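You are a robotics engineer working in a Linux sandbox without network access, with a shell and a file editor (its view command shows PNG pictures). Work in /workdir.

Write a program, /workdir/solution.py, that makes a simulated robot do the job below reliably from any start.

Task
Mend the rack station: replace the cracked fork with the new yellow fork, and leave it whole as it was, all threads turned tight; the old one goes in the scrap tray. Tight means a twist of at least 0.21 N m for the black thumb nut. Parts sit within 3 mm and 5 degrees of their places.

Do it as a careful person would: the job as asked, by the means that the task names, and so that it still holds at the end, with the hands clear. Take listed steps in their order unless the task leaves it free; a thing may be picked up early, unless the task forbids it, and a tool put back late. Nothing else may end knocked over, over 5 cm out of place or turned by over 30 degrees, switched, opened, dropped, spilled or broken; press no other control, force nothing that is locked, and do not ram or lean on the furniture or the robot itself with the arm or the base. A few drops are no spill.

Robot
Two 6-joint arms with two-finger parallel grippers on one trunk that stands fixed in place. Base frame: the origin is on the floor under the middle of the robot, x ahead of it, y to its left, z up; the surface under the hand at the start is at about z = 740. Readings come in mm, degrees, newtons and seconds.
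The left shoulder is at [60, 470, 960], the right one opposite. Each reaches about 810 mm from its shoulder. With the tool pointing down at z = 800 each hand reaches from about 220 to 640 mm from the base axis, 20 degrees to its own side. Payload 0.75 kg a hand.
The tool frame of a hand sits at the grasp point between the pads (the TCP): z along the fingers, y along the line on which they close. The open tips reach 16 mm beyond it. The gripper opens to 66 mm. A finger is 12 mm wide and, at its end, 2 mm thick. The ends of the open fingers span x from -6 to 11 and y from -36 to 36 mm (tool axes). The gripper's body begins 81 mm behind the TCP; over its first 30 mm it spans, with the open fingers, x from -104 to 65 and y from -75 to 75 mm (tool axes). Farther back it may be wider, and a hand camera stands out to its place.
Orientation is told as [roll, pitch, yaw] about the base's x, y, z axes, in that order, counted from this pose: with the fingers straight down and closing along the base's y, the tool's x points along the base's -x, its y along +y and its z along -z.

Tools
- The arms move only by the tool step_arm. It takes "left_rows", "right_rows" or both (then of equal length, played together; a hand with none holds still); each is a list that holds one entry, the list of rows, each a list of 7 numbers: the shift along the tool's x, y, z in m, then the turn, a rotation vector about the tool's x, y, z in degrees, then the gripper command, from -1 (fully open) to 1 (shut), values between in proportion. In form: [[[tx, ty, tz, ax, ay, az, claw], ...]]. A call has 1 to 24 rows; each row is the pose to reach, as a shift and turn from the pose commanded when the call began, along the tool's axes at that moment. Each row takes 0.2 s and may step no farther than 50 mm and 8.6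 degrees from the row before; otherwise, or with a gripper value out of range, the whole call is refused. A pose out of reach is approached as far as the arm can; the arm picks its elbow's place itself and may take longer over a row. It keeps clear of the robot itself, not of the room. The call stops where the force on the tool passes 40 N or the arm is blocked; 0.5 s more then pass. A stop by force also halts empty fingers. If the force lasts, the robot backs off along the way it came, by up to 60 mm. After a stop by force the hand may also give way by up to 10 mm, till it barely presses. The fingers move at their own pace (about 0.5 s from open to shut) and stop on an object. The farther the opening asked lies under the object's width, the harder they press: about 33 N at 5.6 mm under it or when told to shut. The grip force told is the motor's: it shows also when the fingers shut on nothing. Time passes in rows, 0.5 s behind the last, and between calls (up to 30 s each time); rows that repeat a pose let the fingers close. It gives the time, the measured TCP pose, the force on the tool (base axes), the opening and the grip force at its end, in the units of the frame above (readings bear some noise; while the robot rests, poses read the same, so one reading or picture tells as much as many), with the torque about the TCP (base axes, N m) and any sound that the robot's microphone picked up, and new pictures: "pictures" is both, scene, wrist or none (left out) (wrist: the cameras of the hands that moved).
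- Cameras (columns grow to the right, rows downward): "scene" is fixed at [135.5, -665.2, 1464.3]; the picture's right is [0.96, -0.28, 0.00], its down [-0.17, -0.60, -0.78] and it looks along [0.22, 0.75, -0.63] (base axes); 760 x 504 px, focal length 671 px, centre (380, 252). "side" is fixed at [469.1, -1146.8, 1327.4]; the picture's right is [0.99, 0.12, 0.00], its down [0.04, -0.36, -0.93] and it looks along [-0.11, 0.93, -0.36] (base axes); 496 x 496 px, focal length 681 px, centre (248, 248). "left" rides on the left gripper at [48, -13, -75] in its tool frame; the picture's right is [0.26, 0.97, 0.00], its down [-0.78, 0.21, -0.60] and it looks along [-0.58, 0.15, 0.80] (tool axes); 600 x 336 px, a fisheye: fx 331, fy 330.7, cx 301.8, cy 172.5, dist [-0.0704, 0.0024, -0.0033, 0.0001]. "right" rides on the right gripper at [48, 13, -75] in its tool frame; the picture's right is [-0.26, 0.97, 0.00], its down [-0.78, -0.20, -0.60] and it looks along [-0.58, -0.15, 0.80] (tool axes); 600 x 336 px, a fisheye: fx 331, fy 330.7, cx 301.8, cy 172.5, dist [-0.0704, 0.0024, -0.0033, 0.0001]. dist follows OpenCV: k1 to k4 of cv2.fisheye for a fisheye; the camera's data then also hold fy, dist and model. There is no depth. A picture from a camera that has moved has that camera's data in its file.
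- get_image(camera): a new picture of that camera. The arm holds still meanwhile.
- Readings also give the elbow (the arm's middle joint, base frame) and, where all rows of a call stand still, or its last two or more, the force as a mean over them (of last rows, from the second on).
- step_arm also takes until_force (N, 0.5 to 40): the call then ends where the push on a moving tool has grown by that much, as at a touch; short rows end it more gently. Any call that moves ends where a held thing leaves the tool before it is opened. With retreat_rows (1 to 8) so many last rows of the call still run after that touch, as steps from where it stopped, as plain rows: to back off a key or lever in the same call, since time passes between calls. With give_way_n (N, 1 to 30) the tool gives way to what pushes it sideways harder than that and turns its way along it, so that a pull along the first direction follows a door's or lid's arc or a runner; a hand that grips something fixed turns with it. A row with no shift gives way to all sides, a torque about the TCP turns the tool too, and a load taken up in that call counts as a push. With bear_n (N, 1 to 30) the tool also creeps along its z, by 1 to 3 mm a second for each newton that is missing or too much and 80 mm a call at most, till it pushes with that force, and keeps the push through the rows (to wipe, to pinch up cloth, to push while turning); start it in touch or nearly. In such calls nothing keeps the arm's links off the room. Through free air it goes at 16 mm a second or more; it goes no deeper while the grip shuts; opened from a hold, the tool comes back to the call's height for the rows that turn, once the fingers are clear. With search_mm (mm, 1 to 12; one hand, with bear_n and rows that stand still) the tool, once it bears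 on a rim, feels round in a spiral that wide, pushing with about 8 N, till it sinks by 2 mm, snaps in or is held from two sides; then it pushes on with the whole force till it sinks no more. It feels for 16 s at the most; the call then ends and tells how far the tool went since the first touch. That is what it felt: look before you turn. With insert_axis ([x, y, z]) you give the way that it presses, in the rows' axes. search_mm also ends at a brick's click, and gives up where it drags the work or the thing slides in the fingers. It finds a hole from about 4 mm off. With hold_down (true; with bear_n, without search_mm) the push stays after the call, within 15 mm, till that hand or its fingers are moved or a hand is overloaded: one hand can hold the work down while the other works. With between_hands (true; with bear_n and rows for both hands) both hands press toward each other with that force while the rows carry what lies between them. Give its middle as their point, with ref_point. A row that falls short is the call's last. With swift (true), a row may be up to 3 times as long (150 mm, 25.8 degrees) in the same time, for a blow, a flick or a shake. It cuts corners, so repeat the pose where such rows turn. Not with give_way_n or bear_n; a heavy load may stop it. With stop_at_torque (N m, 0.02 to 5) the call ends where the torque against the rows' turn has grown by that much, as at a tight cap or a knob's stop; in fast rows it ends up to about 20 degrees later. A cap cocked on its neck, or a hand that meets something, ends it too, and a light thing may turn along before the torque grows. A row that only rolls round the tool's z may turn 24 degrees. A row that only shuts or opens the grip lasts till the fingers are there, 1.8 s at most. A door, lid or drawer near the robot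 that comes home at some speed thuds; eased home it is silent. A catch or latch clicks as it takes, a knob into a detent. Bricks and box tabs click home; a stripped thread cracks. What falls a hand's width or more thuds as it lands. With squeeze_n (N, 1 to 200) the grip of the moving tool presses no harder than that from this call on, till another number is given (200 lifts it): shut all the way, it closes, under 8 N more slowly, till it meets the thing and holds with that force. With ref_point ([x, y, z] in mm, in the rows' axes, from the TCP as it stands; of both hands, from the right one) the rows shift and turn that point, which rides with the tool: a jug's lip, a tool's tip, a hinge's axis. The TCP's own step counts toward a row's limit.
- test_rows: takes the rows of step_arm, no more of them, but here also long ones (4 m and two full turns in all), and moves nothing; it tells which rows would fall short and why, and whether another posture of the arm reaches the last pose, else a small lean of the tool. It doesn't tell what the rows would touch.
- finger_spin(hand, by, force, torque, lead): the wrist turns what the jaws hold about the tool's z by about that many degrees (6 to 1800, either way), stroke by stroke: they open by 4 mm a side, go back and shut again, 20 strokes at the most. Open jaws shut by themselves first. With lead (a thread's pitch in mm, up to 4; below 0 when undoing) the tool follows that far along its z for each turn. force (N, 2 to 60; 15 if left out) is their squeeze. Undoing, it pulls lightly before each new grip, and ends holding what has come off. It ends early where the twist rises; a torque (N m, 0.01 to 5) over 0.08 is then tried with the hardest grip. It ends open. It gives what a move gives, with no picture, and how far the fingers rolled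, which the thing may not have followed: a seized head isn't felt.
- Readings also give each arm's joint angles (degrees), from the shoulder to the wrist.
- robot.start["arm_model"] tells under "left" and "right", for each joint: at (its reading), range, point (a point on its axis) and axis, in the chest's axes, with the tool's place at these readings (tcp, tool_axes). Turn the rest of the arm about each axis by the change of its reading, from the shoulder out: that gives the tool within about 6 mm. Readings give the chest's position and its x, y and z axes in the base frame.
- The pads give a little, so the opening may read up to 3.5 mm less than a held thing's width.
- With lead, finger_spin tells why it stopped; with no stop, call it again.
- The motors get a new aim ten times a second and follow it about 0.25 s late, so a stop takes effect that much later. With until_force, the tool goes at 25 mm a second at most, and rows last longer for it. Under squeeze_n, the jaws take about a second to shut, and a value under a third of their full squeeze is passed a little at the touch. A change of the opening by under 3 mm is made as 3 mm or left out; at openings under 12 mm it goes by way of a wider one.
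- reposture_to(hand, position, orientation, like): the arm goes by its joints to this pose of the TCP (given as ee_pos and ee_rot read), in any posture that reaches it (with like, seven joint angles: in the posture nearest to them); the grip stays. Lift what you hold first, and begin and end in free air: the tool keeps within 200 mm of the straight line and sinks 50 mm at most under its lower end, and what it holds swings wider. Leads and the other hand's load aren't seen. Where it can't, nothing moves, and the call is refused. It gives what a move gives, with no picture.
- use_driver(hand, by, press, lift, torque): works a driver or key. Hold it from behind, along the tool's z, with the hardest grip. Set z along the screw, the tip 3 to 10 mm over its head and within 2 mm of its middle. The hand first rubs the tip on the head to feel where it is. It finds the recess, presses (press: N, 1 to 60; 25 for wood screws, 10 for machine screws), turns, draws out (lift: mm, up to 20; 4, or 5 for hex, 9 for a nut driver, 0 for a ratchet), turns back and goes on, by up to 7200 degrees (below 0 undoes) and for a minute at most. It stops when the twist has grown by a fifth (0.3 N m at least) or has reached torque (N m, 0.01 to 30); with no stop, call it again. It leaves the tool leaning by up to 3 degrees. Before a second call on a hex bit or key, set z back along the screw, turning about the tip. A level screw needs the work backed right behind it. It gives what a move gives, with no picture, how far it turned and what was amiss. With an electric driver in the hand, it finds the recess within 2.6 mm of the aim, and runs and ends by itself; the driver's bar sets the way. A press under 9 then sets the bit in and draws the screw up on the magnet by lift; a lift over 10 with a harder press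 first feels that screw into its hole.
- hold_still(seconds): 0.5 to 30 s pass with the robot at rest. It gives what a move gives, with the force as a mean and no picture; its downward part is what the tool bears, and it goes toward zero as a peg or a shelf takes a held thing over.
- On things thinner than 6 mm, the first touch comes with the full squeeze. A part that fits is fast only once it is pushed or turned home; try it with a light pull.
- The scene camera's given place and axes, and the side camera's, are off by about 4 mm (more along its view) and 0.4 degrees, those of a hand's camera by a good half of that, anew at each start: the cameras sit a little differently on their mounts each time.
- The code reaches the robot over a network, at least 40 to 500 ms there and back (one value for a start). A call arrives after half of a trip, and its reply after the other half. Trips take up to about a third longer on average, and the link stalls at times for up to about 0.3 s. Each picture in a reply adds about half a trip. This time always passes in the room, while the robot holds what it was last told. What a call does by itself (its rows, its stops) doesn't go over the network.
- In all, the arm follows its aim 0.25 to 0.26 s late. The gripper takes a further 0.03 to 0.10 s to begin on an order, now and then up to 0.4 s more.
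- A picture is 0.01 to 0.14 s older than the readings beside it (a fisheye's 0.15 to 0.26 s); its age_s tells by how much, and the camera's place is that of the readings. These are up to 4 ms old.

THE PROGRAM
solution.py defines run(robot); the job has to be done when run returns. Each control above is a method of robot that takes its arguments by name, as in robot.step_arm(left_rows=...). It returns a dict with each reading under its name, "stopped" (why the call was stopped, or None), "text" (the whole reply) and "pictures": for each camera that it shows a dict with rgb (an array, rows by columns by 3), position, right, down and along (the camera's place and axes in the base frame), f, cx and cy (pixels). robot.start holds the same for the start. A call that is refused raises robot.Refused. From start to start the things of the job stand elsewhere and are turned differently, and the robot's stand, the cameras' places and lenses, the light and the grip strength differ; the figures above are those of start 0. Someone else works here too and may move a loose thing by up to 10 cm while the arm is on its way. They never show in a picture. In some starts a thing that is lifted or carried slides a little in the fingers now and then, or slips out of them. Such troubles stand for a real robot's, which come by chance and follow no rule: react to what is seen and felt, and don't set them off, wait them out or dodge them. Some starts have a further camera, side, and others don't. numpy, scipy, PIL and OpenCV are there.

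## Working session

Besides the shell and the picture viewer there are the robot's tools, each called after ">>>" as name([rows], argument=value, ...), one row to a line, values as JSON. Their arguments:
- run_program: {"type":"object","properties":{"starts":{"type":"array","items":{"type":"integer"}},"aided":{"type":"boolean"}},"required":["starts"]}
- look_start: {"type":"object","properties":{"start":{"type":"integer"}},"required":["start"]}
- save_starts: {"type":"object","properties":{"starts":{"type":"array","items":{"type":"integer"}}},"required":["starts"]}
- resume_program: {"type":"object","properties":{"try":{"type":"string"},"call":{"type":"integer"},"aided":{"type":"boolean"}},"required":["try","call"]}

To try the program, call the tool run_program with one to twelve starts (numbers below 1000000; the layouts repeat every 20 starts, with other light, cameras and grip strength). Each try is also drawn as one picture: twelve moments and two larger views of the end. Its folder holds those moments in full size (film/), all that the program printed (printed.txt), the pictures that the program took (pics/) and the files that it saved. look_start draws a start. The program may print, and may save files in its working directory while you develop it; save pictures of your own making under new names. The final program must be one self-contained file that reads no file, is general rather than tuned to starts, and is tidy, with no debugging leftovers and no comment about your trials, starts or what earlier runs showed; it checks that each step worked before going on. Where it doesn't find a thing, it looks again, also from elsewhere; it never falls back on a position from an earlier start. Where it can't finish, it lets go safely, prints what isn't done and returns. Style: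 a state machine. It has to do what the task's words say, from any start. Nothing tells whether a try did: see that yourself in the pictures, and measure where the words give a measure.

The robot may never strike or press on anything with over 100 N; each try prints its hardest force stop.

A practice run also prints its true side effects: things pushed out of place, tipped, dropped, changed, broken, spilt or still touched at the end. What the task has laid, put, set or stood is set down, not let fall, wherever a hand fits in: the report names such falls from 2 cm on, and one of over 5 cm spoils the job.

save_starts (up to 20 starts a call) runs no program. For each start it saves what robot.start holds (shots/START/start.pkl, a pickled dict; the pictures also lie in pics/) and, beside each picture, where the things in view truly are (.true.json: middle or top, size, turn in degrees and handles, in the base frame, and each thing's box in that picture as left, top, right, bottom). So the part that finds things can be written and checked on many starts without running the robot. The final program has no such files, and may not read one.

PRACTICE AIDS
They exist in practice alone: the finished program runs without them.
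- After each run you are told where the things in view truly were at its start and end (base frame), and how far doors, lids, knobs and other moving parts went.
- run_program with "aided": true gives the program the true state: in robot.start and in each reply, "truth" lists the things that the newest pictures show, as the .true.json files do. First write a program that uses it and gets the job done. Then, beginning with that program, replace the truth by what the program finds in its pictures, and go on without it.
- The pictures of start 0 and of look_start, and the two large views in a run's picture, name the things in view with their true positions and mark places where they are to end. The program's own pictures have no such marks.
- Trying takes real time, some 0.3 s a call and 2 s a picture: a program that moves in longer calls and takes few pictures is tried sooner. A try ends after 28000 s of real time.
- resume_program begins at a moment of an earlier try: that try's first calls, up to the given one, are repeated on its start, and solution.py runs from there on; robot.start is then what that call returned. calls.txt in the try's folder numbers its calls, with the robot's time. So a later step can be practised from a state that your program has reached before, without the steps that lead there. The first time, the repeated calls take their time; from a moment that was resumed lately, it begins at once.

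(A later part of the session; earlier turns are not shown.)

```bash
cd /workdir && cat dev/p8_job.py | tail -n +361
```

```text
        for sight in chain(first, sweep):
            sights.append(sight)
            hint = finder.hint(sights, last, tried)
            if hint is not None:
                part.at = hint
                tried.append(part.middle())
                score, at = finder.identify(hint, [*self.close_sights(part.middle(), 3, **NEAR_LOOK), sight][:3])
                if score > best_score:
                    best, best_score = at, score
                part.at = last
            if best_score > max(0.63 - 0.01 * len(sights), 0.52) or len(tried) > 5:
                break
        if best is None:
            part.failures += 2
            raise DeadEnd(f"{part.name} is nowhere to be seen")
        finder.note(best)
        return State.CHOOSE

    def approach(self):
        """Comes down over the part with open fingers, looking at each height."""
        part, arm, grip = self.move.part, self.move.arm, self.move.grip
        self.park(self.other(arm))
        to_spin = part.shape is NUT and part.place is Place.SEAT
        clear, hover = self.clear_height(), 9.0 if to_spin else 0.0
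        self.travel(arm, drawn_up(part.at @ grip, clear + 45))
        arm.fingers_to(self.move.opening)
        seen = False
        for height in (clear, 0, 0):
            view = self.look(arm)
            if part.place is Place.SEAT:
                if height and self.is_missing(part, [(view, arm.camera)], 0.4):
                    self.lose(part, "is not on its seat")
            else:
                seen = self.confirm(arm, view, part, least=0.4 if seen else 0.5)
                if not seen and not height:
                    self.lose(part, "is not where it was")
                if np.abs(between(self.move.start, part.at)).max() > 12:
                    return State.CHOOSE
            if height or arm.tool[2, 3] > (part.at @ grip)[2, 3] + hover + 6:
                self.go(arm, drawn_up(part.at @ grip, max(height, hover)), pace=10.0)
        if to_spin:
            if self.move.goal is not Place.SEAT:
                return State.UNSCREW
            return State.TIGHTEN if part.run_down else State.RUN_DOWN
        if not arm.settle(arm.within_reach(part.at @ grip), 0.9, 1.2):
            raise Setback(f"the fingers don't get around {part.name}")
        return State.GRASP

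    def shut_on(self):
        """Grips the part; the holder with a short stroke, lest the fingers snap at its cone if it slides down."""
        part, arm, width = self.move.part, self.move.arm, self.move.width
        arm.fingers_to(min(width - 5.5, FLANGE_WIDTH - 9) if part.shape is HOLDER else 0)
        if abs(arm.gap - width) > 3.5:
            self.lose(part, "is not between the fingers")

    def grasp(self):
        part, arm = self.move.part, self.move.arm
        self.shut_on()
        self.confirm(arm, self.look(arm), part, {Place.SEAT: 0.5, Place.TABLE: 1.5, Place.ASTRAY: 4.0}[part.place], 0.4)
        self.held = inv(arm.tool) @ part.at
        rise = 16 if part.place is Place.TABLE else max(part.lift + 4, 16)
        part.place, sideways = Place.HAND, self.way_out_of_fork()
        if sideways is None:
            self.draw(rise * UP)
        else:
            self.draw(sideways, 8)
        if self.move.goal is not Place.SEAT:
            return State.SET_DOWN
        return State.SLIDE_IN if part.shape is HOLDER else State.LOWER_ON

    def nut_height(self):
        return self.move.part.at[2, 3] - TABLE_Z - NUT_SEAT

    def take_nut_anew(self, twist):
        """Opens the fingers, turns the wrist there, measures how high the nut stands and grips it."""
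        nut, arm = self.move.part, self.move.arm
        if arm.claw > 0:
            arm.fingers_to(nut.opening)
        arm.roll(twist - arm.twist, rest=3)
        view = self.look(arm)
        at, _ = arm.sight(view, nut.group, nut.at, spread(0.3, 0.3, 2.5, 1, 1, 0.05), self.things(nut))
        if at is not None:
            nut.at = raised(nut.at, 0.7 * (at[2, 3] - nut.at[2, 3]))
        tool = nut.at @ self.move.grip
        if not arm.settle(tool @ rolled(yaw_of(inv(tool) @ arm.tool)), 1.3, 2.5):
            raise Setback(f"the fingers don't get around {nut.name}")
        self.shut_on()

    def turn_nut(self, angle, **options):
        """Turns the nut, clockwise above zero, by one stroke at most. Tells whether it stopped the hand."""
        nut, arm, way = self.move.part, self.move.arm, np.sign(angle)
        if arm.claw < 1 or way * (arm.twist + angle) > STROKE_END:
            self.take_nut_anew(-way * STROKE_END)
            if way > 0 and self.nut_height() > nut.rest - 2:
                self.go(arm, raised(arm.tool, (nut.at @ self.move.grip)[2, 3] - arm.tool[2, 3] - 5), free=False)
        before = arm.twist
        reply = arm.roll(way * min(abs(angle), STROKE_END - way * before), **options)
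        nut.at = raised(nut.at, min(PITCH * (before - arm.twist) / 360, nut.rest - self.nut_height()))
        return bool(reply["stopped"])

    def unscrew(self):
        nut, arm = self.move.part, self.move.arm
        nut.tight = nut.run_down = nut.bears = False
        for _ in range(14):
            self.turn_nut(-2 * STROKE_END)
            if self.nut_height() > nut.rest - 1.5:
                begin = arm.tool
                self.go(arm, raised(begin, 10), free=False)
                if arm.tool[2, 3] > begin[2, 3] + 4:
                    self.held, nut.place = inv(begin) @ nut.at, Place.HAND
                    self.draw(16 * UP)
                    return State.SET_DOWN
                self.go(arm, begin, free=False)
        raise Setback(f"{nut.name} does not come off")

    def set_down(self):
        """Carries the held part to its spot on the table or in the tray, and lets go of it once it stands."""
        move, tray = self.move, self.kit.tray
        part, arm = move.part, move.arm
        self.look(arm)
        for _ in range(3):
            part.at = arm.tool @ self.held
            move.target = Planner(part, self.kit, self.arms, self.station, self.ground).put_away(move, inv(self.held))
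            self.travel(arm, self.holding(50 if move.goal is Place.TRAY else 30))
            view = self.look(arm)
            if move.goal is not Place.TRAY:
                break
            before = tray.at
            if not self.confirm(arm, view, tray):
                self.find(tray, chain([(view, arm.camera)], self.far_sights()))
            move.target = tray.at @ inv(before) @ move.target
            if np.abs(between(before, tray.at)).max() < 10:
                break
        self.go(arm, self.holding(14), pace=8.0)
        self.look(arm)
        self.go(arm, self.holding(6), pace=2.0)
        if not -10 < self.press_down() < 6:
            if move.goal is Place.TABLE:
                self.ground = np.maximum(self.ground, tops([(part.shape, move.target)]))
            raise Setback(f"{part.name} does not come to stand")
        if move.lay is not None:
            self.setbacks += 1
            self.let_go(Place.LOST)
        elif not self.confirm(arm, self.let_go(move.goal), part):
            self.lose(part, "is not where it was put")
        return State.CHOOSE

    def lower_on(self):
        """Threads the part onto its pins or studs."""
        part, arm, seat = self.move.part, self.move.arm, self.move.target
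        self.travel(arm, self.holding(part.lead + 24))
        self.look(arm)
        for attempt in range(12):
            self.go(arm, self.holding(part.lead + 12), pace=5.0)
            self.look(arm)
            self.go(arm, self.holding(part.lead + 4), pace=1.5)
            if np.linalg.norm(self.off_target()[:2]) > 1.5 and attempt % 3 < 2:
                continue
            self.go(arm, self.holding(part.lead - 6), pace=0.55, free=False, wiggle=0.2 + 0.02 * attempt)
            self.look(arm)
            if self.off_target()[2] < part.lead - 2.8:
                break
        else:
            raise Setback(f"{part.name} does not go on")
        if self.press_down(part.rest, wiggle=0.15) > part.rest + 3:
            raise Setback(f"{part.name} sticks on its way down")
        part.tight = part.run_down = part.bears = False
        view = self.let_go(Place.SEAT)
        part.at = raised(seat, part.rest)
        if not self.confirm(arm, view, part, 0.7):
            self.lose(part, "is not on its seat")
        part.tight = part.shape is not NUT
        return State.CHOOSE

    def run_down(self):
        """Runs a nut down to just short of the bar, which rocks on the fork if one nut bears on it alone."""
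        nut = self.move.part
        second = any(other.run_down for other in self.kit.nuts)
        for _ in range(18):
            rest = self.nut_height() - (-1.5 if second else FIRST_GAP)
            if rest < 0.2:
                break
            if self.turn_nut(360 * rest / PITCH, stop_at_torque=TOUCH_TWIST):
                self.turn_nut(-130)
                if self.nut_height() < 2.5:
                    break
        else:
            raise Setback(f"{nut.name} does not run down")
        nut.run_down = True
        self.withdraw()
        return State.CHOOSE

    def tighten(self):
        """Turns a nut down on the bar, then on in small steps until two readings in a row tell that it is tight.

        The twist aimed at lies well over the one asked for. It is eased where the fingers slip grip after grip.
        """
        nut, arm = self.move.part, self.move.arm
        nut.bears = nut.bears or any(self.turn_nut(160, pace=8.0, stop_at_torque=TOUCH_TWIST) for _ in range(7))
        if not nut.bears:
            raise Setback(f"{nut.name} does not come to bear")
        for tight in TIGHT_TWISTS:
            twists = [0.0]
            while len(twists) < 16 and arm.gap > nut.width - 1.5:
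                self.turn_nut(5 if twists[-1] < 0.2 else 3)
                twists.append(arm.resistance - WRIST_FRICTION)
                if min(twists[-2:]) > tight - 0.04 and np.mean(twists[-2:]) > tight:
                    nut.tight, nut.at = True, self.station @ nut.seat
                    self.doubt_next_nut()
                    self.withdraw()
                    return State.CHOOSE
            self.take_nut_anew(wrap(arm.twist - 70, 180))
        raise Setback(f"{nut.name} does not get tight")

    def doubt_next_nut(self):
        """The clamp may settle as the holder goes in, so the nuts are then tightened again, turn and turn about."""
        if self.tightenings_due:
            self.tightenings_due -= 1
            self.kit.nuts[self.tightenings_due % 2].tight = False

    def slide_in(self):
        """Slides the holder's groove into the fork, feeling sideways and up and down where it doesn't go."""
        part, arm, fork = self.move.part, self.move.arm, self.kit.new_fork
        seat = self.move.target = fork.at @ inv(fork.seat) @ part.seat
        groove = np.array([0, 0, GROOVE_PLAY])

        def tool(x, side=0.0, height=0.0):
            return seat @ pose(groove + (x, side, height)) @ inv(self.held)

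        def where():
            return (inv(seat) @ arm.tool @ self.held)[:3, 3] - groove

        def push_home(trim):
            feels, wish = iter(GROOVE_FEELS), np.zeros(2)
            while where()[0] < -1.5:
                before = where()[0]
                self.go(arm, tool(min(before + 11, 6), *wish + trim), pace=0.9, free=False, wiggle=0.15)
                trim = np.clip(trim + 0.6 * (wish - where()[1:]), -3, 3)
                if where()[0] < min(before + 4, -1.5):
                    wish = next(feels, None)
                    if wish is None:
                        return False
                    self.go(arm, tool(where()[0] - 6, *wish + trim), pace=1.5, free=False)
            return True

        self.travel(arm, tool(-70, 0, 10))
        self.look(arm)
        allowance = np.zeros(2)
        for _ in range(4):
            self.go(arm, tool(-46, *allowance), pace=4.0)
            self.look(arm)
            arm.settle(tool(-38, *allowance), 1.2, 1.0)
            if push_home(allowance):
                break
            allowance = np.clip(allowance - 0.75 * where()[1:], -2, 2)
        else:
            raise Setback(f"{part.name} does not go into the fork")
        self.look(arm)
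        self.go(arm, tool(4), pace=1.0, free=False, wiggle=0.15)
        self.press_down()
        part.tight = False
        seen = self.confirm(arm, self.let_go(Place.SEAT), part, 2.0)
        off = between(seat, part.at)
        if not seen or np.linalg.norm(off[:2]) > 2.5 or abs(off[5]) > 4:
            self.lose(part, "is not on its seat")
        part.tight, self.tightenings_due = True, LAST_TIGHTENINGS
        self.doubt_next_nut()
        return State.CHOOSE

    def inspect(self):
        """Looks over the finished work."""
        spots = carry(self.station, (-30, 0, BAR_SEAT)), self.kit.old_fork.middle() + 10 * UP
        self.review([*self.close_sights(spots[0], 2, **WIDE_LOOK), *self.close_sights(spots[1], 1, **WIDE_LOOK)])
        if self.kit.those(Place.LOST):
            raise Setback("a part is not where it was put")
        return State.RETIRE

    def recover(self):
        """Draws the hand back from where things went wrong. What it holds is put down, to be taken anew."""
        move = self.move
        if self.setbacks > MAX_SETBACKS + 2:
            return State.RETIRE
        if move is None:
            return State.CHOOSE
        part, arm = move.part, move.arm
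        part.failures += 1
        if part.place is not Place.HAND:
            arm.fingers_to(move.opening)
            self.go(arm, drawn_up(arm.tool, 50), pace=10.0, free=False)
            return State.CHOOSE
        sideways = self.way_out_of_fork()
        if sideways is not None:
            self.go(arm, pose(sideways) @ arm.tool, pace=4.0, free=False)
        self.go(arm, raised(arm.tool, 40), pace=4.0, free=False)
        move.goal, move.target = Place.TABLE, move.start
        return State.SET_DOWN

    def retire(self):
        """Tells what is left undone, lets down what is still held, and takes the hands clear."""
        for part, goal in self.kit.undone():
            print(f"not done: {part.name} is not {'in the scrap tray' if goal is Place.TRAY else 'on its seat'}")
        for nut in self.kit.nuts:
            if not nut.tight:
                print(f"not done: {nut.name} is not tight")
        if self.move:
            part, arm = self.move.part, self.move.arm
            if part.place is Place.HAND:
                fall = self.relief().room(carry(arm.tool @ self.held, part.cloud), 0)
                arm.go(raised(arm.tool, -max(fall, 0)), pace=4.0, free=False)
                part.place, part.at = Place.LOST, arm.tool @ self.held
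            arm.fingers_to(self.move.opening)
        for arm in self.arms:
            self.park(arm)
        return State.DONE


def run(robot):
    Job(robot).run()
```

>>> run_program(starts=[0,2,6], aided=true)

```text
start 0: the program ran to its end; ended at 312 s after 129 calls; force stops 0; side effects: none; picture: runs/075_start0/film.png
truly, at the start (base frame, mm): yellow fork middle [335.0, 98.0, 747.0], turned 46.0 degrees; clamp bar middle [455.0, -10.0, 830.0], turned -90.0 degrees; empty tool holder middle [395.0, -10.0, 831.0], turned -90.0 degrees; black thumb nut middle [455.0, 38.0, 845.0], turned -90.0 degrees; black thumb nut middle [455.0, -58.0, 845.0], turned -90.0 degrees; cracked fork middle [425.0, -10.0, 817.0], turned -90.0 degrees; fork scrap top [440.0, -210.0, 744.0], turned -90.0 degrees; scrap tray middle [440.0, -210.0, 752.0], turned -90.0 degrees; flange disc middle [355.0, -380.0, 744.0], turned -90.0 degrees; long sanding strip middle [460.0, -380.0, 763.0], turned 0.0 degrees; rack station leaflet middle [637.0, -10.0, 873.0], turned -90.0 degrees; long sanding strip middle [460.0, -418.0, 763.0], turned 0.0 degrees
truly, at the end (base frame, mm): yellow fork middle [335.0, 98.0, 747.0], turned 46.0 degrees; clamp bar middle [455.0, -10.0, 830.0], turned -90.0 degrees; empty tool holder middle [313.0, -379.0, 763.0], turned -170.0 degrees; black thumb nut middle [455.0, 38.0, 845.0], turned -90.0 degrees; black thumb nut middle [455.0, -58.0, 845.0], turned -90.0 degrees; cracked fork middle [425.0, -10.0, 817.0], turned -90.0 degrees; fork scrap top [440.0, -210.0, 744.0], turned -90.0 degrees; flange disc middle [359.0, -381.0, 744.0], turned -92.0 degrees; flange disc middle [355.0, -470.0, 744.0], turned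 -90.0 degrees; long sanding strip middle [460.0, -380.0, 763.0], turned 0.0 degrees; long sanding strip middle [460.0, -418.0, 763.0], turned 0.0 degrees; long sanding strip middle [460.0, -456.0, 763.0], turned 0.0 degrees; long strip rack middle [460.0, -475.0, 747.0], turned -90.0 degrees; long sanding strip middle [460.0, -494.0, 763.0], turned 0.0 degrees; slotted hub middle [345.0, -560.0, 758.0], turned -90.0 degrees; scrap tray middle [440.0, -210.0, 752.0], turned -90.0 degrees

start 2: the program ran to its end; ended at 252 s after 119 calls; force stops 0; side effects: none; picture: runs/075_start2/film.png
truly, at the start (base frame, mm): yellow fork middle [291.0, -58.0, 747.0], turned -166.0 degrees; clamp bar middle [455.0, 40.0, 830.0], turned -90.0 degrees; empty tool holder middle [395.0, 40.0, 831.0], turned -90.0 degrees; black thumb nut middle [455.0, 88.0, 845.0], turned -90.0 degrees; black thumb nut middle [455.0, -8.0, 845.0], turned -90.0 degrees; cracked fork middle [425.0, 40.0, 817.0], turned -90.0 degrees; fork scrap top [440.0, -160.0, 744.0], turned -90.0 degrees; rack station leaflet middle [638.0, 57.0, 873.0], turned -90.0 degrees; scrap tray middle [440.0, -160.0, 752.0], turned -90.0 degrees; flange disc middle [355.0, -330.0, 744.0], turned -90.0 degrees; long sanding strip middle [460.0, -330.0, 763.0], turned 0.0 degrees
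truly, at the end (base frame, mm): yellow fork middle [291.0, -58.0, 747.0], turned -166.0 degrees; clamp bar middle [455.0, 40.0, 830.0], turned -90.0 degrees; empty tool holder middle [370.0, 238.0, 763.0], turned -26.0 degrees; black thumb nut middle [455.0, 88.0, 845.0], turned -90.0 degrees; black thumb nut middle [455.0, -8.0, 845.0], turned -90.0 degrees; cracked fork middle [425.0, 40.0, 817.0], turned -90.0 degrees; fork scrap top [440.0, -160.0, 744.0], turned -90.0 degrees; flange disc middle [355.0, -330.0, 744.0], turned -90.0 degrees; flange disc middle [355.0, -420.0, 744.0], turned -90.0 degrees; rack station leaflet middle [638.0, 57.0, 873.0], turned -90.0 degrees; slotted hub middle [345.0, -510.0, 758.0], turned -90.0 degrees; long sanding strip middle [460.0, -330.0, 763.0], turned 0.0 degrees; long sanding strip middle [460.0, -368.0, 763.0], turned 0.0 degrees; long sanding strip middle [460.0, -406.0, 763.0], turned 0.0 degrees; long sanding strip middle [460.0, -444.0, 763.0], turned 0.0 degrees; long strip rack middle [460.0, -425.0, 747.0], turned -90.0 degrees

start 6: the program ran to its end; ended at 316 s after 119 calls; force stops 0; side effects: none; picture: runs/075_start6/film.png
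truly, at the start (base frame, mm): yellow fork middle [417.0, 292.0, 747.0], turned -12.0 degrees; clamp bar middle [455.0, 90.0, 830.0], turned -90.0 degrees; empty tool holder middle [395.0, 90.0, 831.0], turned -90.0 degrees; black thumb nut middle [455.0, 138.0, 845.0], turned -90.0 degrees; black thumb nut middle [455.0, 42.0, 845.0], turned -90.0 degrees; cracked fork middle [425.0, 90.0, 817.0], turned -90.0 degrees; fork scrap top [440.0, -110.0, 744.0], turned -90.0 degrees; rack station leaflet middle [637.0, 90.0, 873.0], turned -90.0 degrees; scrap tray middle [440.0, -110.0, 752.0], turned -90.0 degrees; flange disc middle [355.0, -280.0, 744.0], turned -90.0 degrees; long sanding strip middle [460.0, -280.0, 763.0], turned 0.0 degrees; long sanding strip middle [460.0, -318.0, 763.0], turned 0.0 degrees
truly, at the end (base frame, mm): yellow fork middle [417.0, 292.0, 747.0], turned -12.0 degrees; clamp bar middle [455.0, 90.0, 830.0], turned -90.0 degrees; empty tool holder middle [275.0, -126.0, 761.0], turned -175.0 degrees; black thumb nut middle [455.0, 138.0, 845.0], turned -90.0 degrees; black thumb nut middle [455.0, 42.0, 845.0], turned -90.0 degrees; cracked fork middle [425.0, 90.0, 817.0], turned -90.0 degrees; fork scrap top [440.0, -110.0, 744.0], turned -90.0 degrees; scrap tray middle [440.0, -110.0, 752.0], turned -90.0 degrees; flange disc middle [355.0, -280.0, 744.0], turned -90.0 degrees; long sanding strip middle [460.0, -280.0, 763.0], turned 0.0 degrees; long sanding strip middle [460.0, -318.0, 763.0], turned 0.0 degrees; flange disc middle [355.0, -370.0, 744.0], turned -90.0 degrees; long sanding strip middle [460.0, -356.0, 763.0], turned 0.0 degrees; long strip rack middle [460.0, -375.0, 747.0], turned -90.0 degrees; long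 sanding strip middle [460.0, -394.0, 763.0], turned 0.0 degrees; long sanding strip middle [460.0, -432.0, 763.0], turned 0.0 degrees
```

```bash
cd /workdir && cat dev/p65_kit.py dev/p7_plan.py dev/p75_find.py
```

```text
# --------------------------------------------------------------------------
# The loose parts
# --------------------------------------------------------------------------

Place = Enum("Place", "SEAT TABLE TRAY HAND ASTRAY LOST")


class Setback(Exception):
    """A step has not worked out."""


class DeadEnd(Setback):
    """A step has failed in a way that another try will hardly mend."""


@dataclass(eq=False)
class Part:
    """A loose thing: what is known of its kind, and where it is believed to be."""
    name: str
    shape: Shape
    period: int = 360           # the turn after which it looks the same; zero if it is round
    tint: tuple = None
    seat: np.ndarray = None     # its pose in the station's frame
    lead: float = 0.0           # the height over its seat at which it meets its pins or studs
    rest: float = 0.0           # the height over its seat at which it lies until it is screwed down
    width: float = 0.0
    opening: float = FULL_GAP
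    grips: list = ()            # poses of the tool in its frame, the better ones first
    pinches: list = ()          # more of them, for when it has gone astray
    lies: tuple = (0,)          # the tips at which it may come to lie after a fall, the likelier ones first
    lays: tuple = (0,)          # the tips at which it may be laid down, each a step farther from upright
    sames: list = ()            # its own turns that cannot be told apart
    twins: list = ()            # its own turns that only a close look tells apart
    place: Place = Place.LOST
    at: np.ndarray = None
    tight: bool = True
    run_down: bool = True
    bears: bool = True
    failures: int = 0

    @property
    def cloud(self):
        return self.shape.points[::3]

    @property
    def group(self):
        return [(self.shape, pose())]

    @property
    def top(self):
        return self.shape.points[:, 2].max()

    @property
    def lift(self):
        """How far it must rise from its seat to come free."""
        return self.lead + 8

    def middle(self, at=None):
        return carry(self.at if at is None else at, self.shape.middle)

    def width_in(self, grip):
        if self.shape is HOLDER and (grip @ TIPS)[2, 3] < FLANGE_TOP:
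            return FLANGE_WIDTH
        return self.top if abs(grip[2, 1]) > 0.7 else self.width

    def alike(self, at):
        """Of the poses that look the same as this one: the one most like its last, if possible top side up."""
        last = pose() if self.at is None else self.at
        poses = [at] + [at @ same for same in self.sames]
        return max(poses, key=lambda at: 3 * at[2, 2] + np.sum(at[:3, :3] * last[:3, :3]))


def flipped(height):
    """Upside down in the room between zero and this height."""
    return raised(tipped(180), height)


def fork_part(name, shape, tint):
    grips = [hand_at(-18, 0, 20, 0, 20), hand_at(-22, 0, 18.5, 180, -18), hand_at(-28, 0, 19, 0),
             hand_at(-30, 0, 19, 180), hand_at(-16, 0, 20, 0, 32), hand_at(-20, 0, 20, 180, 20),
             hand_at(-20, 0, 18.5, 0, -18)]
    grips += [pinch_at(x, 0, 5.3, yaw, lean) for x, lean, yaw in product((-24, -42), (10, -8), (0, 180))]
    pinches = [pinch_at(x, 0, 6.5, yaw, lean) for x, yaw, lean in product((-20, -45, 10), (0, 180), range(0, 360, 10))]
    return Part(name, shape, tint=tint, seat=pose((0, 0, BLOCK_TOP)), lead=PIN_TOP - BLOCK_TOP, width=55.0,
                grips=grips, pinches=pinches, lies=(0, 90, 180, 35, -35, 140, -140), lays=(0, 90, 180),
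                twins=[flipped(12) @ rolled(180)])


def bar_part():
    grips = [pinch_at(0, 5 * side, 6.3, -90 * side, lean) for lean, side in product((0, 14, 28, -12), (1, -1))]
    pinches = [inv(BAR.lying(tip)) @ pinch_at(0, y, 13 if tip else 6.3, yaw, lean)
               for tip, y, yaw, lean in product((0, 90, -90), (0, 20, -20, 38, -38), (90, -90), (0, 20, -20, 40))]
    return Part("the clamp bar", BAR, 180, seat=pose((0, 0, BAR_SEAT)), lead=STUD_TOP - BAR_SEAT, width=23.6,
                opening=40.0, grips=grips, pinches=pinches, lies=(0, 90), lays=(0, 50, -50),
                sames=[rolled(180), flipped(12), flipped(12) @ rolled(180)])


def nut_part(name, side):
    grips = [pinch_at(0, 0, 12, way * yaw, lean) for yaw, lean, way in product((50, 20, 80), (0, 24), (1, -1))]
    pinches = [pinch_at(0, 0, z, yaw, lean) for z, yaw, lean in product((12, 10), (0, 180), range(0, 360, 6))]
    return Part(name, NUT, 0, seat=pose((0, side * STUD_Y, NUT_SEAT)), lead=STUD_TOP - NUT_SEAT, rest=8.0, width=28.6,
                opening=44.0, grips=grips, pinches=pinches, lies=(0, 90, 180, 42), lays=(0, 15, 95, 180),
                twins=[flipped(26.1)])


def holder_part():
    grips = [pinch_at(0, 0, 62.5, way * yaw, lean)
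             for yaw, lean, way in product((60, 30, 90, 0, 135), (0, 20), (1, -1))]
    pinches = [pinch_at(0, 0, 52, yaw, way * lean) @ pose((0, 0, 7))
               for yaw, lean, way in product(range(0, 360, 15), range(30, 80, 8), (1, -1))]
    return Part("the tool holder", HOLDER, 180, seat=pose((SLOT_X, 0, HOLDER_SEAT)), width=29.5, grips=grips,
                pinches=pinches, lies=(0, 90, 105), sames=[rolled(180)],
                twins=[rolled(angle) for angle in range(15, 180, 15)])


class Kit:
    """All loose things of the job."""

    def __init__(self):
        self.tray = Part("the scrap tray", TRAY, 180, RED, sames=[rolled(180)])
        self.old_fork = fork_part("the cracked fork", OLD_FORK, OCHRE)
        self.new_fork = fork_part("the yellow fork", NEW_FORK, YELLOW)
        self.bar = bar_part()
        self.nuts = [nut_part("the right nut", -1), nut_part("the left nut", 1)]
        self.holder = holder_part()
        self.all = [self.old_fork, self.new_fork, self.bar, *self.nuts, self.holder, self.tray]

    def those(self, *places):
        return [part for part in self.all if part.place in places]

    def things(self, *but):
        return [(part.shape, part.at) for part in self.those(Place.SEAT, Place.TABLE, Place.TRAY, Place.ASTRAY)
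                if part not in but]

    def is_clamped(self, part):
        """Whether the part lies on its seat under a nut that is run down."""
        return (part.place is Place.SEAT and part.shape not in (NUT, HOLDER)
                and any(nut.place is Place.SEAT and nut.run_down for nut in self.nuts))

    def undone(self):
        """The parts that are not where they belong, each with its goal, in the order of the work."""
        goals = [(part, Place.SEAT) for part in (self.new_fork, self.bar, *self.nuts[::-1], self.holder)]
        return [(part, goal) for part, goal in [(self.old_fork, Place.TRAY), *goals] if part.place is not goal]

    def nut_to_turn(self):
        """Over the new fork and the bar: a nut that only lies on its stud, else the higher loose one if both are on."""
        if not self.new_fork.place is self.bar.place is Place.SEAT:
            return None
        loose = [nut for nut in self.nuts if nut.place is Place.SEAT and not nut.tight]
        if not all(nut.place is Place.SEAT for nut in self.nuts):
            loose = [nut for nut in loose if not nut.run_down]
        return max(loose, key=lambda nut: nut.at[2, 3], default=None)

    def need(self):
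        """The part that has to move next and its goal, or None. What covers an empty seat has to come off first."""
        covers = []
        if self.new_fork.place is not Place.SEAT:
            covers = [self.holder, *self.nuts, self.bar]
        elif self.bar.place is not Place.SEAT:
            covers = self.nuts
        needs = [(part, Place.TABLE) for part in covers if part.place is Place.SEAT] + self.undone()
        return needs[0] if needs else None


# --------------------------------------------------------------------------
# The choice of arm, grip and place for each move
# --------------------------------------------------------------------------

BETWEEN_ARMS = pose((320, 0, TABLE_Z))
EASY_REACH = 550.0
SPINNING_GRIP = hand_at(0, 0, 25, 0)
ALL_TURNS = sorted(range(-165, 181, 15), key=abs)
RIGHTS_ITSELF = 55


@dataclass
class Move:
    """One part's way from its start to a target; grip is the tool's pose in the part's frame."""
    part: Part
    arm: Arm
    grip: np.ndarray
    opening: float
    start: np.ndarray
    goal: Place
    target: np.ndarray
    lay: float = None           # for a part that has gone astray, the tip at which it is laid down

    @property
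    def width(self):
        return self.part.width_in(self.grip)


def headroom(tool, gap):
    """How well a hand stays off the table; a millimetre at its fingers counts as ten at its body."""
    body, tips = (np.min(points @ tool[2, :3]) + tool[2, 3] - TABLE_Z for points in (HAND_BODY, finger_points(gap)))
    return min(body, 10 * tips)


class Planner:
    """Finds a way for one part among all the others. Variants and repeated failures shuffle the choices."""

    def __init__(self, part, kit, arms, station, ground, variant=0):
        self.part, self.kit, self.arms, self.station, self.variant = part, kit, arms, station, variant
        self.relief = Relief(ground, [(BASE, station)] + kit.things(part))
        self.seat = station @ part.seat
        self.unease = min(max(part.failures - 1, 0), 3)
        self.extra = 0

    def dice(self, count):
        seed = self.variant, self.kit.all.index(self.part), self.part.failures
        return np.random.default_rng(seed).normal(size=count)

    def ranked(self, choices, costs, shuffle):
        """The choices by rising cost, each cost off by chance by about shuffle."""
        return [choices[k] for k in np.argsort(costs + shuffle * self.dice(len(choices)), kind="stable")]

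    def opening(self, grip):
        """How wide the fingers go around the part: barely so where there is little room."""
        part = self.part
        return part.width_in(grip) + (part.opening - part.width if self.extra >= 0 or part.place is Place.SEAT else 8)

    def can(self, arm, at, grip, lift=12.0):
        """Whether the arm can hold the part so at this pose, and lift it."""
        tool = at @ grip
        return (arm.chain.stretch(tool) < WRIST_REACH + 25 and self.relief.admits(tool, self.opening(grip), self.extra)
                and arm.reaches(tool, lift))

    def holds(self):
        """Each arm with each grip, the better ones first: an arm near its full stretch is unsteady."""
        def stretch(arm, grip):
            return arm.chain.stretch(self.seat @ grip)

        if self.part.shape is NUT and self.part.place is Place.SEAT:
            arm = min(self.arms, key=lambda arm: stretch(arm, SPINNING_GRIP))
            facing = np.sign(self.seat[1, 3] - arm.chain.shoulder[1])
            tools = [self.seat @ rolled(facing * yaw) @ SPINNING_GRIP for yaw in (50, 20, 80)]
            return [(arm, inv(self.seat) @ arm.within_reach(tool, self.part.lift)) for tool in tools]
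        holds = [(arm, grip) for grip in self.part.grips for arm in self.arms]
        stretches = np.array([stretch(*hold) for hold in holds])
        costs = np.arange(len(holds)) // 2 / 4 + np.maximum(stretches - EASY_REACH, 0) / 15 + stretches / 1000
        return self.ranked(holds, costs, self.unease)

    def starts(self, at, holds, seated=False):
        """The holds that can take the part at this pose, each with that pose as a round part is turned for it."""
        poses = [at] if self.part.period or seated else [at @ rolled(angle) for angle in ALL_TURNS]
        poses.sort(key=lambda at: round(abs(at[2, 1]), 1))
        for arm, grip in holds:
            for at in poses:
                if self.can(arm, at, grip, self.part.lift if seated else 12.0):
                    yield arm, grip, at
                    break

    def targets(self, goal, tip):
        """The poses that the part may be put in, tipped by so much, the better ones first."""
        part = self.part
        if goal is Place.SEAT:
            return [self.seat]
        if goal is Place.TRAY:
            spots, margin = carry(self.kit.tray.at, sheet(-36, 36, -16, 16, TRAY_FLOOR, 9)), 8
            spots = self.ranked(spots, np.linalg.norm(spots - self.kit.tray.at[:3, 3], axis=1), 10 * self.unease)
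        else:
            spots, margin = self.free_spots(), 16 + self.extra
        heading = np.degrees(np.arctan2(-part.at[0, 1], part.at[1, 1]))
        turns = ALL_TURNS[:1 if part.shape is HOLDER and part.place is Place.SEAT else None]
        turned = [rolled(heading + angle) @ part.shape.lying(tip) for angle in turns]
        clouds = [carry(at, part.cloud) for at in turned]
        return (pose(spot) @ at for spot in spots for at, cloud in zip(turned, clouds)
                if self.relief.room(cloud + spot, margin) > -0.5)

    def free_spots(self):
        """Bare spots around the station: near it for low parts, away from all work for the tall holder."""
        x, y = self.station[:2, 3]
        spots = grid(x - 210, x + 31, y - 285, y + 271, 15)

        def away(at):
            return np.linalg.norm(spots - at[:3, 3], axis=1)

        if self.part.shape is HOLDER:
            work = [self.station, self.kit.tray.at, pose(self.kit.new_fork.middle())]
            costs = -np.min([away(at) for at in work], axis=0) - 0.5 * away(BETWEEN_ARMS)
        elif self.part.shape in (OLD_FORK, NEW_FORK):
            costs = away(BETWEEN_ARMS)
        else:
            costs = away(self.seat) + 2 * np.maximum(170 - away(BETWEEN_ARMS), 0)
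        if self.part.place is Place.ASTRAY:
            costs += away(pose(self.part.middle()))
        needed = (self.kit.need() or [self.part])[0]
        if needed is not self.part and needed.place is not Place.SEAT:
            costs += 4 * np.maximum(170 - away(pose(needed.middle())), 0)
        return [spot for spot in self.ranked(spots, costs, 25 * (self.variant + self.unease))
                if self.relief.room(spot[None], 44 if self.part.shape is HOLDER else 30) > -0.5]

    def ends(self, goal, holds, tip=0):
        """Each target with each of the holds that can bring the part there."""
        for target in self.targets(goal, tip) if holds else ():
            for hold in holds:
                if self.can(hold[0], target, hold[1], self.part.lift if goal is Place.SEAT else 12.0):
                    yield hold, target

    def fetch(self, goal):
        """The move that brings the part to the goal, or to a spot on the table from where another hold can."""
        part, holds, seated = self.part, self.holds(), self.part.place is Place.SEAT
        for relay, self.extra in ((False, 10), (False, 0), (True, 10), (True, 0), (False, -4), (True, -4)):
            starts = list(self.starts(self.seat if seated else part.at, holds, seated))
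            later = [hold for hold in holds if relay and any(self.ends(goal, [hold]))]
            if relay and not later:
                continue
            for (arm, grip, at), target in self.ends(Place.TABLE if relay else goal, starts):
                if not relay or any(self.starts(target, later)):
                    return Move(part, arm, grip, self.opening(grip), at, Place.TABLE if relay else goal, target)
        return None

    def tipping_holds(self, at, tip):
        """The holds that keep the hand off the table at this pose and at that tip, the roomier ones first."""
        part = self.part
        lie, grips = raised(part.shape.lying(tip), TABLE_Z), part.grips + part.pinches
        poses = [at] if part.period else [at @ rolled(angle) for angle in ALL_TURNS]
        rooms = np.array([min(headroom(lie @ grip, gap), max(headroom(at @ grip, gap) for at in poses))
                          for grip, gap in ((grip, part.width_in(grip) + 10) for grip in grips)])
        choices = self.ranked(list(zip(grips, rooms)), -rooms, 5 * self.unease)
        return [(arm, grip) for grip, room in choices if room > 4 for arm in self.arms]

    def righting(self):
        """The move that lays a stray part where the next can take it: upright, or else a step nearer to that."""
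        part = self.part
        aims = [(Place.TRAY, tip, 0) for tip in (0, 180) if part.shape is OLD_FORK]
        aims += [(Place.TABLE, tip, nearer) for tip, nearer in zip(part.lays, (0, *part.lays))]
        for goal, tip, nearer in aims:
            holds, lie = self.tipping_holds(part.at, tip), part.shape.lying(tip)
            if tip > RIGHTS_ITSELF:
                settling, later = pose(), self.tipping_holds(raised(lie, TABLE_Z), nearer)[:12]
            else:
                settling, later = inv(lie) @ part.shape.lying(0), self.holds()
            for self.extra in (10, 0, -4):
                starts = list(islice(self.starts(part.at, holds), 12))
                for (arm, grip, at), target in islice(self.ends(goal, starts, tip), 0, 2500, 5):
                    if goal is Place.TRAY or any(self.starts(target @ settling, later)):
                        return Move(part, arm, grip, self.opening(grip), at, goal, target, tip)
        return None

    def put_away(self, move, grip):
        """The target for the part as it is held: the move's own, if that will do."""
        wished, self.extra = move.target, -4
        grip = inv(wished) @ raised(wished @ grip, 4)
        if self.relief.room(carry(wished, self.part.cloud), 6) > -0.5:
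            for _, _, target in self.starts(wished, [(move.arm, grip)]):
                return target
        for self.extra in (10, 0, -4):
            for _, target in self.ends(move.goal, [(move.arm, grip)], move.lay or 0):
                return target
        raise Setback(f"there is no room for {self.part.name}")


def rehearse(kit, arms, station, ground, variant, first=None):
    """Plays the rest of the job through in thought, after a first need if given: the moves, and whether they end it."""
    states = [(part.place, part.at) for part in kit.all]
    moves, need = [], first or kit.need()
    while need and len(moves) < 16:
        part, goal = need
        planner = Planner(part, kit, arms, station, ground, variant)
        move = None if part.place is Place.ASTRAY else planner.fetch(goal)
        if move is None and part.place is not Place.SEAT and part.at is states[kit.all.index(part)][1]:
            move = planner.righting()
        if move is None:
            break
        moves.append(move)
        part.place = move.goal
        part.at = upright(*move.target[:2, 3], TABLE_Z, yaw_of(move.target)) if move.lay else move.target
        need = kit.need()
    for part, (place, at) in zip(kit.all, states):
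        part.place, part.at = place, at
    return moves, need is None


def next_move(kit, arms, station, ground):
    """The move that rights the topmost stray part; else the first of a way that ends the job, or gets farthest."""
    for part in sorted(kit.those(Place.ASTRAY), key=lambda part: -part.middle()[2]):
        move = Planner(part, kit, arms, station, ground).righting()
        if move:
            return move
    nut = kit.nut_to_turn()
    first = (nut, Place.SEAT) if nut else None
    parked = [part for part in kit.those(Place.TABLE)[::-1] if part is not kit.tray]
    ways = [(variant, first) for variant in range(6)]
    ways += [(variant, (part, Place.TABLE)) for variant in (0, 1, 3) for part in parked]
    best = []
    for variant, opening in ways:
        moves, whole = rehearse(kit, arms, station, ground, variant, opening)
        if whole:
            return moves[0]
        if opening == first and len(moves) > len(best):
            best = moves
    if not best:
        raise DeadEnd(f"no hand can move {(first or kit.need())[0].name}")
    return best[0]


# --------------------------------------------------------------------------
# The search for a part that has fallen or been moved
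# --------------------------------------------------------------------------

ROUGH = spread(5, 5, 1.5, 1, 1, 6)
ASKEW = spread(5, 5, 4, 5, 5, 6)
FLAT = spread(3, 3, 0.5, 0.5, 0.5, 5)
TWIN = spread(1, 1, 1, 2, 2, 5)
SIGHT_DOUBT = spread(1.2, 1.2, 1.2, 0.5, 0.5, 0.5)
PLACE_DOUBT = spread(2.5, 2.5, 1.5, 0.6, 0.6, 1.5)


def mark_belies(view, at, others):
    """How far a picture speaks against a nut's being this way up: its top face alone bears a white stroke."""
    facing = -unit(at[:3, 3]) @ at[:3, 2]
    face = 19 if facing > 0 else 7.1
    points = carry(at, np.concatenate([ring(radius, face, count=60) for radius in (8.5, 10, 11.5)]))
    pixels = view.project(points)
    shown = (view.inside(pixels) & unhidden(points, others + view.blockers)).reshape(3, -1).all(0)
    if abs(facing) < 0.3 or shown.mean() < 0.5 or np.linalg.norm(at[:3, 3]) > 0.9 * view.focus[0]:
        return 0.0
    light = sample(view.planes[..., 0], pixels.reshape(3, -1, 2))[:, shown]
    marked = np.median(light, axis=0).max() > 1.4 * np.median(light) + 30
    if marked:
        return float(facing < 0)
    return float(facing > 0) * shown.mean() ** 4


def hue_belies(view, at, others, cracked):
    """Whether a fork shows the other one's colour: the cracked one is the redder."""
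    points = carry(at, sheet(-15, 15, -20, 20, 7, 6))
    pixels = view.project(points)
    shown = view.inside(pixels) & unhidden(points, others + view.blockers)
    _, yellowness, redness = sample(view.planes, pixels[None])[0][shown].sum(0)
    return shown.mean() > 0.5 and (redness > 0.46 * yellowness) != cracked


class Finder:
    """Fits one part, however it lies, to sights: pictures, each with its camera's pose."""

    def __init__(self, part, kit, station):
        self.part, self.kit, self.station = part, kit, station
        self.others = [(BASE, station)] + kit.things(part)
        self.heights = widened(tops(self.others), 4)
        self.seat = station @ part.seat

    def judge(self, at, sights, doubt):
        """Draws the part from this pose on to its edges in each sight in turn. Gives the mean score and the pose."""
        centring = pose(self.part.shape.middle)
        group, at = [(self.part.shape, inv(centring))], at @ centring
        found = expected = 0
        for view, camera in sights:
            back, others = inv(camera), seen_from(camera, self.others)
            fit = locate(view, group, back @ at, turned_doubt(doubt + SIGHT_DOUBT, back), others, tries=2)
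            at, doubt = camera @ fit.at, turned_doubt(fit.doubt, camera)
            if self.part.shape is NUT:
                fit.score -= 0.25 * mark_belies(view, fit.at @ inv(centring), others)
            elif self.part.shape in (OLD_FORK, NEW_FORK):
                fit.score -= 0.4 * hue_belies(view, fit.at @ inv(centring), others, self.part.shape is OLD_FORK)
            found, expected = found + fit.score * fit.count, expected + fit.count + min(fit.count, 10)
        return found / max(expected, 40), at @ inv(centring)

    def guesses(self, sight, spots, tips, count):
        """Likely poses, lying at these tips, at these spots or on what stands there. Much looks like the plain bar."""
        part, heights = self.part, self.heights[tuple(cells(spots).T)]
        count *= 3 if part.shape is BAR else 1
        spots = np.r_[spots, np.c_[spots[:, :2], heights][heights > 0]]
        for tip in tips:
            lie = part.shape.lying(tip)
            span = 360 if tip % 180 and part.shape is not BAR else part.period or 1
            yaws = range(0, span, 12 if part.period else 30)
            for at in scan(*sight, [(part.shape, lie)], spots, yaws, self.others, part.tint, count):
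                yield at @ lie
                yield from self.propped(at @ lie)

    def propped(self, at):
        """The pose in which the part would lean on what lies under it there, if it would."""
        middle, cloud = self.part.middle(at), carry(at, self.part.cloud)
        lacks = np.maximum(self.heights[tuple(cells(cloud).T)], TABLE_Z) - cloud[:, 2]
        levers = np.c_[np.ones(len(cloud)), (cloud - middle)[:, :2]]
        rise, x, y = linprog([1, 0, 0], -levers, -lacks, bounds=[(None, None), (-0.6, 0.6), (-0.6, 0.6)]).x
        if np.hypot(x, y) > 0.04:
            yield pose(middle + rise * UP, turn(np.degrees(np.arctan([y, -x, 0])))) @ pose(-middle) @ at

    def is_free(self, at):
        """Whether the part has room there."""
        middle = self.part.middle(at)
        cloud = np.r_[carry(at, self.part.cloud), [middle]]
        return cloud[:, 2].min() > TABLE_Z - 6 and not any(
            np.linalg.norm(carry(place, shape.middle) - middle) < 11 or shape.holds(carry(inv(place), cloud), 4.5)
            for shape, place in self.others)

    def hint(self, sights, last, tried):
        """The likeliest pose, if any, that the newest sight suggests, away from the spots that were tried."""
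        part = self.part
        x, y = self.station[:2, 3]
        spots = grid(max(x - 260, STAND_FRONT), x + 130, y - 420, y + 320, 4)
        near = np.linalg.norm((spots - part.middle(last))[:, :2], axis=1) < 120
        guesses = [at for some, tips in ((near, part.lies), (~near, part.lies[:2]))
                   for at in self.guesses(sights[-1], spots[some], tips, 3)]
        best, best_score = None, 0.5
        for at in (last, raised(self.seat, part.rest), *guesses):
            score, at = self.judge(at, sights[-1:], ASKEW)
            if score > best_score and self.is_free(at) and all(np.linalg.norm(part.middle(at) - s) > 30 for s in tried):
                score = (score + self.judge(at, sights[::-1][:4], FLAT)[0]) / 2
                score -= np.linalg.norm((part.middle(at) - part.middle(last))[:2]) / 2000
                if score > best_score:
                    best, best_score = at, score
        return best

    def identify(self, hint, sights):
        """The best score and pose near a hinted one. A pose that lies flat is preferred to one that leans."""
        part = self.part
        x, y, _ = part.middle(hint)
        spots = grid(x - 30, x + 31, y - 30, y + 31, 3)
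        loose = spread(*[max(4, 0.07 * np.ptp(part.cloud, axis=0).max())] * 3, 9, 9, 5)

        def near(at):
            return np.linalg.norm(part.middle(at)[:2] - (x, y)) < 50

        def ranked(fits):
            return sorted((fit for fit in fits if near(fit[1]) and self.is_free(fit[1])), key=lambda fit: -fit[0])

        def leaning(at, order):
            score, at = self.judge(self.judge(at, order, loose)[1], sights, FLAT)
            return score - 0.04, at, order

        starts = [(at, sights) for at in (hint, self.seat, raised(self.seat, part.rest))]
        for k, sight in enumerate(sights):
            guesses = self.guesses(sight, spots, part.lies, 2)
            starts += [(at, sights[k:] + sights[:k]) for at in guesses]
        fits = ranked((*self.judge(at, order, FLAT), order) for at, order in starts if near(at))
        fits = ranked(fits + [leaning(at, order) for _, at, order in fits[:8]])
        if not fits:
            return 0.0, hint
        return ranked(fits + [self.judge(fits[0][1] @ twin, sights, TWIN) for twin in part.twins])[0][:2]

    def note(self, at):
        """Takes it that the part is at this pose: on its seat, in the tray, upright on the table, or astray."""
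        part = self.part
        at = part.alike(at)
        off, slack = between(self.seat, at), 2.5 if part.shape is HOLDER else 4.5
        level = at[2, 2] > np.cos(np.radians(8))
        in_tray = np.all(np.abs(carry(inv(self.kit.tray.at) @ at, part.cloud)[:, :2]) < (92, 62))
        part.tight = part.shape is not NUT
        if (level and np.linalg.norm(off[:2]) < slack and -6 < off[2] < part.rest + 3
                and (not part.period or abs(off[5]) < 1.5 * slack)):
            part.run_down = off[2] < 2.5
            part.place, part.at = Place.SEAT, raised(self.seat, min(off[2], part.rest) if abs(off[2]) > 2.5 else 0)
        elif in_tray:
            part.place, part.at = Place.TRAY if part.shape is OLD_FORK else Place.ASTRAY, at
        elif level and abs(at[2, 3] - TABLE_Z) < 2.5:
            part.place, part.at = Place.TABLE, upright(*at[:2, 3], TABLE_Z, yaw_of(at))
        else:
            part.place, part.at = Place.ASTRAY, at
```

```bash
cd /workdir; for s in 0 2 6; do echo "--- $s"; cat runs/075_start$s/out.txt | cut -c1-220; done
```

```text
--- 0
12   cpu 29.33
12 == the tool holder right grip [1] ~0 571 SEAT -> TABLE [-180.7 -284.6] t=31
36   held 0.69 212 [-9.4 -0.9 -0.7  0.8 -8.6  0.7] true-belief [0 0 0] yaw -1 tilt 9/9
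70 == the tool holder right grip [2] ~20 502 TABLE -> TABLE [-158.9 -261. ] t=160
89 #### TRIAL 0 pinch 0 (array([-141, -369,   23]), 92)
89 RECOVER
91 SEARCH
102   hint 1 (array([-143, -371,   22]), 89) 18s
109   ident 3 0.72 [-143 -370   22] tip 90 true-belief [2 2 0] yaw 72 tilt 90/90 21s
109   FOUND the tool holder ASTRAY
109   truth ['empty tool holder [-142 -369   23] yaw -170 tilt 90', 'scrap tray [ -15 -200   12] yaw -90 tilt 0']
109   cpu 42.37
109 == the tool holder right grip lay 0 leans 45 46 ~46 416 ASTRAY -> TABLE [-180.7 -284.6] t=275
111   SETBACK Refused('-1.4545454545454546 is not a number from -1 to 1')
111 RECOVER
111   SETBACK Refused('-1.4545454545454546 is not a number from -1 to 1')
111 RECOVER
111   SETBACK Refused('-1.4545454545454546 is not a number from -1 to 1')
111 RECOVER
111   SETBACK Refused('-1.4545454545454546 is not a number from -1 to 1')
111 RECOVER
111   SETBACK Refused('-1.4545454545454546 is not a number from -1 to 1')
111 RECOVER
111   SETBACK Refused('-1.4545454545454546 is not a number from -1 to 1')
111 RECOVER
111   SETBACK Refused('-1.4545454545454546 is not a number from -1 to 1')
111 RECOVER
111   SETBACK Refused('-1.4545454545454546 is not a number from -1 to 1')
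111 RECOVER
111   SETBACK Refused('-1.4545454545454546 is not a number from -1 to 1')
111 RECOVER
111   SETBACK Refused('-1.4545454545454546 is not a number from -1 to 1')
111 RECOVER
111   SETBACK Refused('-1.4545454545454546 is not a number from -1 to 1')
111 RECOVER
111   SETBACK Refused('-1.4545454545454546 is not a number from -1 to 1')
111 RECOVER
111   SETBACK Refused('-1.4545454545454546 is not a number from -1 to 1')
111 RECOVER
111   SETBACK Refused('-1.4545454545454546 is not a number from -1 to 1')
111 RECOVER
111   SETBACK Refused('-1.4545454545454546 is not a number from -1 to 1')
111 RECOVER
111   SETBACK Refused('-1.4545454545454546 is not a number from -1 to 1')
111 RECOVER
111   SETBACK Refused('-1.4545454545454546 is not a number from -1 to 1')
111 RECOVER
111   SETBACK Refused('-1.4545454545454546 is not a number from -1 to 1')
111 #### RESULT ASTRAY (array([-142, -369,   23]), 90) states 22
111 END t=306 setbacks 0 ['the cracked fork', 'the yellow fork', 'the tool holder']
--- 2
9 == the tool holder left grip [0] ~0 548 SEAT -> TABLE [-180.9  269.4] t=17
30   held 0.69 214 [-7.9  1.2 -0.4 -0.9 -7.4 -0.4] true-belief [0 0 0] yaw 1 tilt 8/8
62 == the tool holder left grip [0] ~0 548 TABLE -> TABLE [-137.7   92.5] t=127
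78 #### TRIAL 0 pinch 0 (array([-84, 199,  23]), 93)
78 RECOVER
80 SEARCH
91   hint 1 (array([-85, 197,  24]), 91) 16s
99   ident 3 0.69 [-85 198  22] tip 90 true-belief [1 0 0] yaw 58 tilt 90/90 23s
99   FOUND the tool holder ASTRAY
99   truth ['empty tool holder [-85 198  23] yaw -26 tilt 90']
99   cpu 42.21
99 == the tool holder left grip lay 0 leans 45 46 ~46 581 ASTRAY -> TABLE [-180.9  269.4] t=218
101   SETBACK Refused('-1.4545454545454546 is not a number from -1 to 1')
101 RECOVER
101   SETBACK Refused('-1.4545454545454546 is not a number from -1 to 1')
101 RECOVER
101   SETBACK Refused('-1.4545454545454546 is not a number from -1 to 1')
101 RECOVER
101   SETBACK Refused('-1.4545454545454546 is not a number from -1 to 1')
101 RECOVER
101   SETBACK Refused('-1.4545454545454546 is not a number from -1 to 1')
101 RECOVER
101   SETBACK Refused('-1.4545454545454546 is not a number from -1 to 1')
101 RECOVER
101   SETBACK Refused('-1.4545454545454546 is not a number from -1 to 1')
101 RECOVER
101   SETBACK Refused('-1.4545454545454546 is not a number from -1 to 1')
101 RECOVER
101   SETBACK Refused('-1.4545454545454546 is not a number from -1 to 1')
101 RECOVER
101   SETBACK Refused('-1.4545454545454546 is not a number from -1 to 1')
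101 RECOVER
101   SETBACK Refused('-1.4545454545454546 is not a number from -1 to 1')
101 RECOVER
101   SETBACK Refused('-1.4545454545454546 is not a number from -1 to 1')
101 RECOVER
101   SETBACK Refused('-1.4545454545454546 is not a number from -1 to 1')
101 RECOVER
101   SETBACK Refused('-1.4545454545454546 is not a number from -1 to 1')
101 RECOVER
101   SETBACK Refused('-1.4545454545454546 is not a number from -1 to 1')
101 RECOVER
101   SETBACK Refused('-1.4545454545454546 is not a number from -1 to 1')
101 RECOVER
101   SETBACK Refused('-1.4545454545454546 is not a number from -1 to 1')
101 RECOVER
101   SETBACK Refused('-1.4545454545454546 is not a number from -1 to 1')
101 #### RESULT ASTRAY (array([-85, 198,  23]), 90) states 22
101 END t=250 setbacks 0 ['the cracked fork', 'the yellow fork', 'the tool holder']
--- 6
7 == the tool holder left grip [0] ~0 517 SEAT -> TABLE [-180.4  254.7] t=17
28   held 0.69 221 [-5.4  1.1 -0.8 -0.9 -5.3 -0.7] true-belief [ 0  1 -1] yaw -1 tilt 6/6
51   held 0.72 219 [-0.2 -0.2  2.5  0.3 -0.1 -0.8] true-belief [ 0  0 -1] yaw 1 tilt 1/1
58 == the tool holder left grip [2] ~20 542 TABLE -> TABLE [-143.5  -94.7] t=144
78 #### TRIAL 0 pinch 0 (array([-180, -216,   21]), 104)
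78 RECOVER
80 SEARCH
88   see r 0.88 219 [-3.1  1.2  4.6 -0.2  0.6 -0.2]
90   see r 0.84 190 [ 0.2 -1.5 -2.  -0.2  0.   0.1]
90   hint 1 (array([-183, -220,   23]), 103) 23s
99   ident 3 0.71 [-181 -218   22] tip 103 true-belief [ 1  2 -2] yaw 78 tilt 104/77 21s
99   FOUND the tool holder ASTRAY
99   truth ['empty tool holder [-180 -216   21] yaw -175 tilt 104']
99   cpu 46.95
99 == the tool holder right grip lay 0 leans 35 70 ~70 474 ASTRAY -> TABLE [-179.7 -240.3] t=273
101   SETBACK Refused('-1.4545454545454546 is not a number from -1 to 1')
101 RECOVER
101   SETBACK Refused('-1.4545454545454546 is not a number from -1 to 1')
101 RECOVER
101   SETBACK Refused('-1.4545454545454546 is not a number from -1 to 1')
101 RECOVER
101   SETBACK Refused('-1.4545454545454546 is not a number from -1 to 1')
101 RECOVER
101   SETBACK Refused('-1.4545454545454546 is not a number from -1 to 1')
101 RECOVER
101   SETBACK Refused('-1.4545454545454546 is not a number from -1 to 1')
101 RECOVER
101   SETBACK Refused('-1.4545454545454546 is not a number from -1 to 1')
101 RECOVER
101   SETBACK Refused('-1.4545454545454546 is not a number from -1 to 1')
101 RECOVER
101   SETBACK Refused('-1.4545454545454546 is not a number from -1 to 1')
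101 RECOVER
101   SETBACK Refused('-1.4545454545454546 is not a number from -1 to 1')
101 RECOVER
101   SETBACK Refused('-1.4545454545454546 is not a number from -1 to 1')
101 RECOVER
101   SETBACK Refused('-1.4545454545454546 is not a number from -1 to 1')
101 RECOVER
101   SETBACK Refused('-1.4545454545454546 is not a number from -1 to 1')
101 RECOVER
101   SETBACK Refused('-1.4545454545454546 is not a number from -1 to 1')
101 RECOVER
101   SETBACK Refused('-1.4545454545454546 is not a number from -1 to 1')
101 RECOVER
101   SETBACK Refused('-1.4545454545454546 is not a number from -1 to 1')
101 RECOVER
101   SETBACK Refused('-1.4545454545454546 is not a number from -1 to 1')
101 RECOVER
101   SETBACK Refused('-1.4545454545454546 is not a number from -1 to 1')
101 #### RESULT ASTRAY (array([-180, -216,   21]), 104) states 22
101 END t=306 setbacks 0 ['the cracked fork', 'the yellow fork', 'the tool holder']
```

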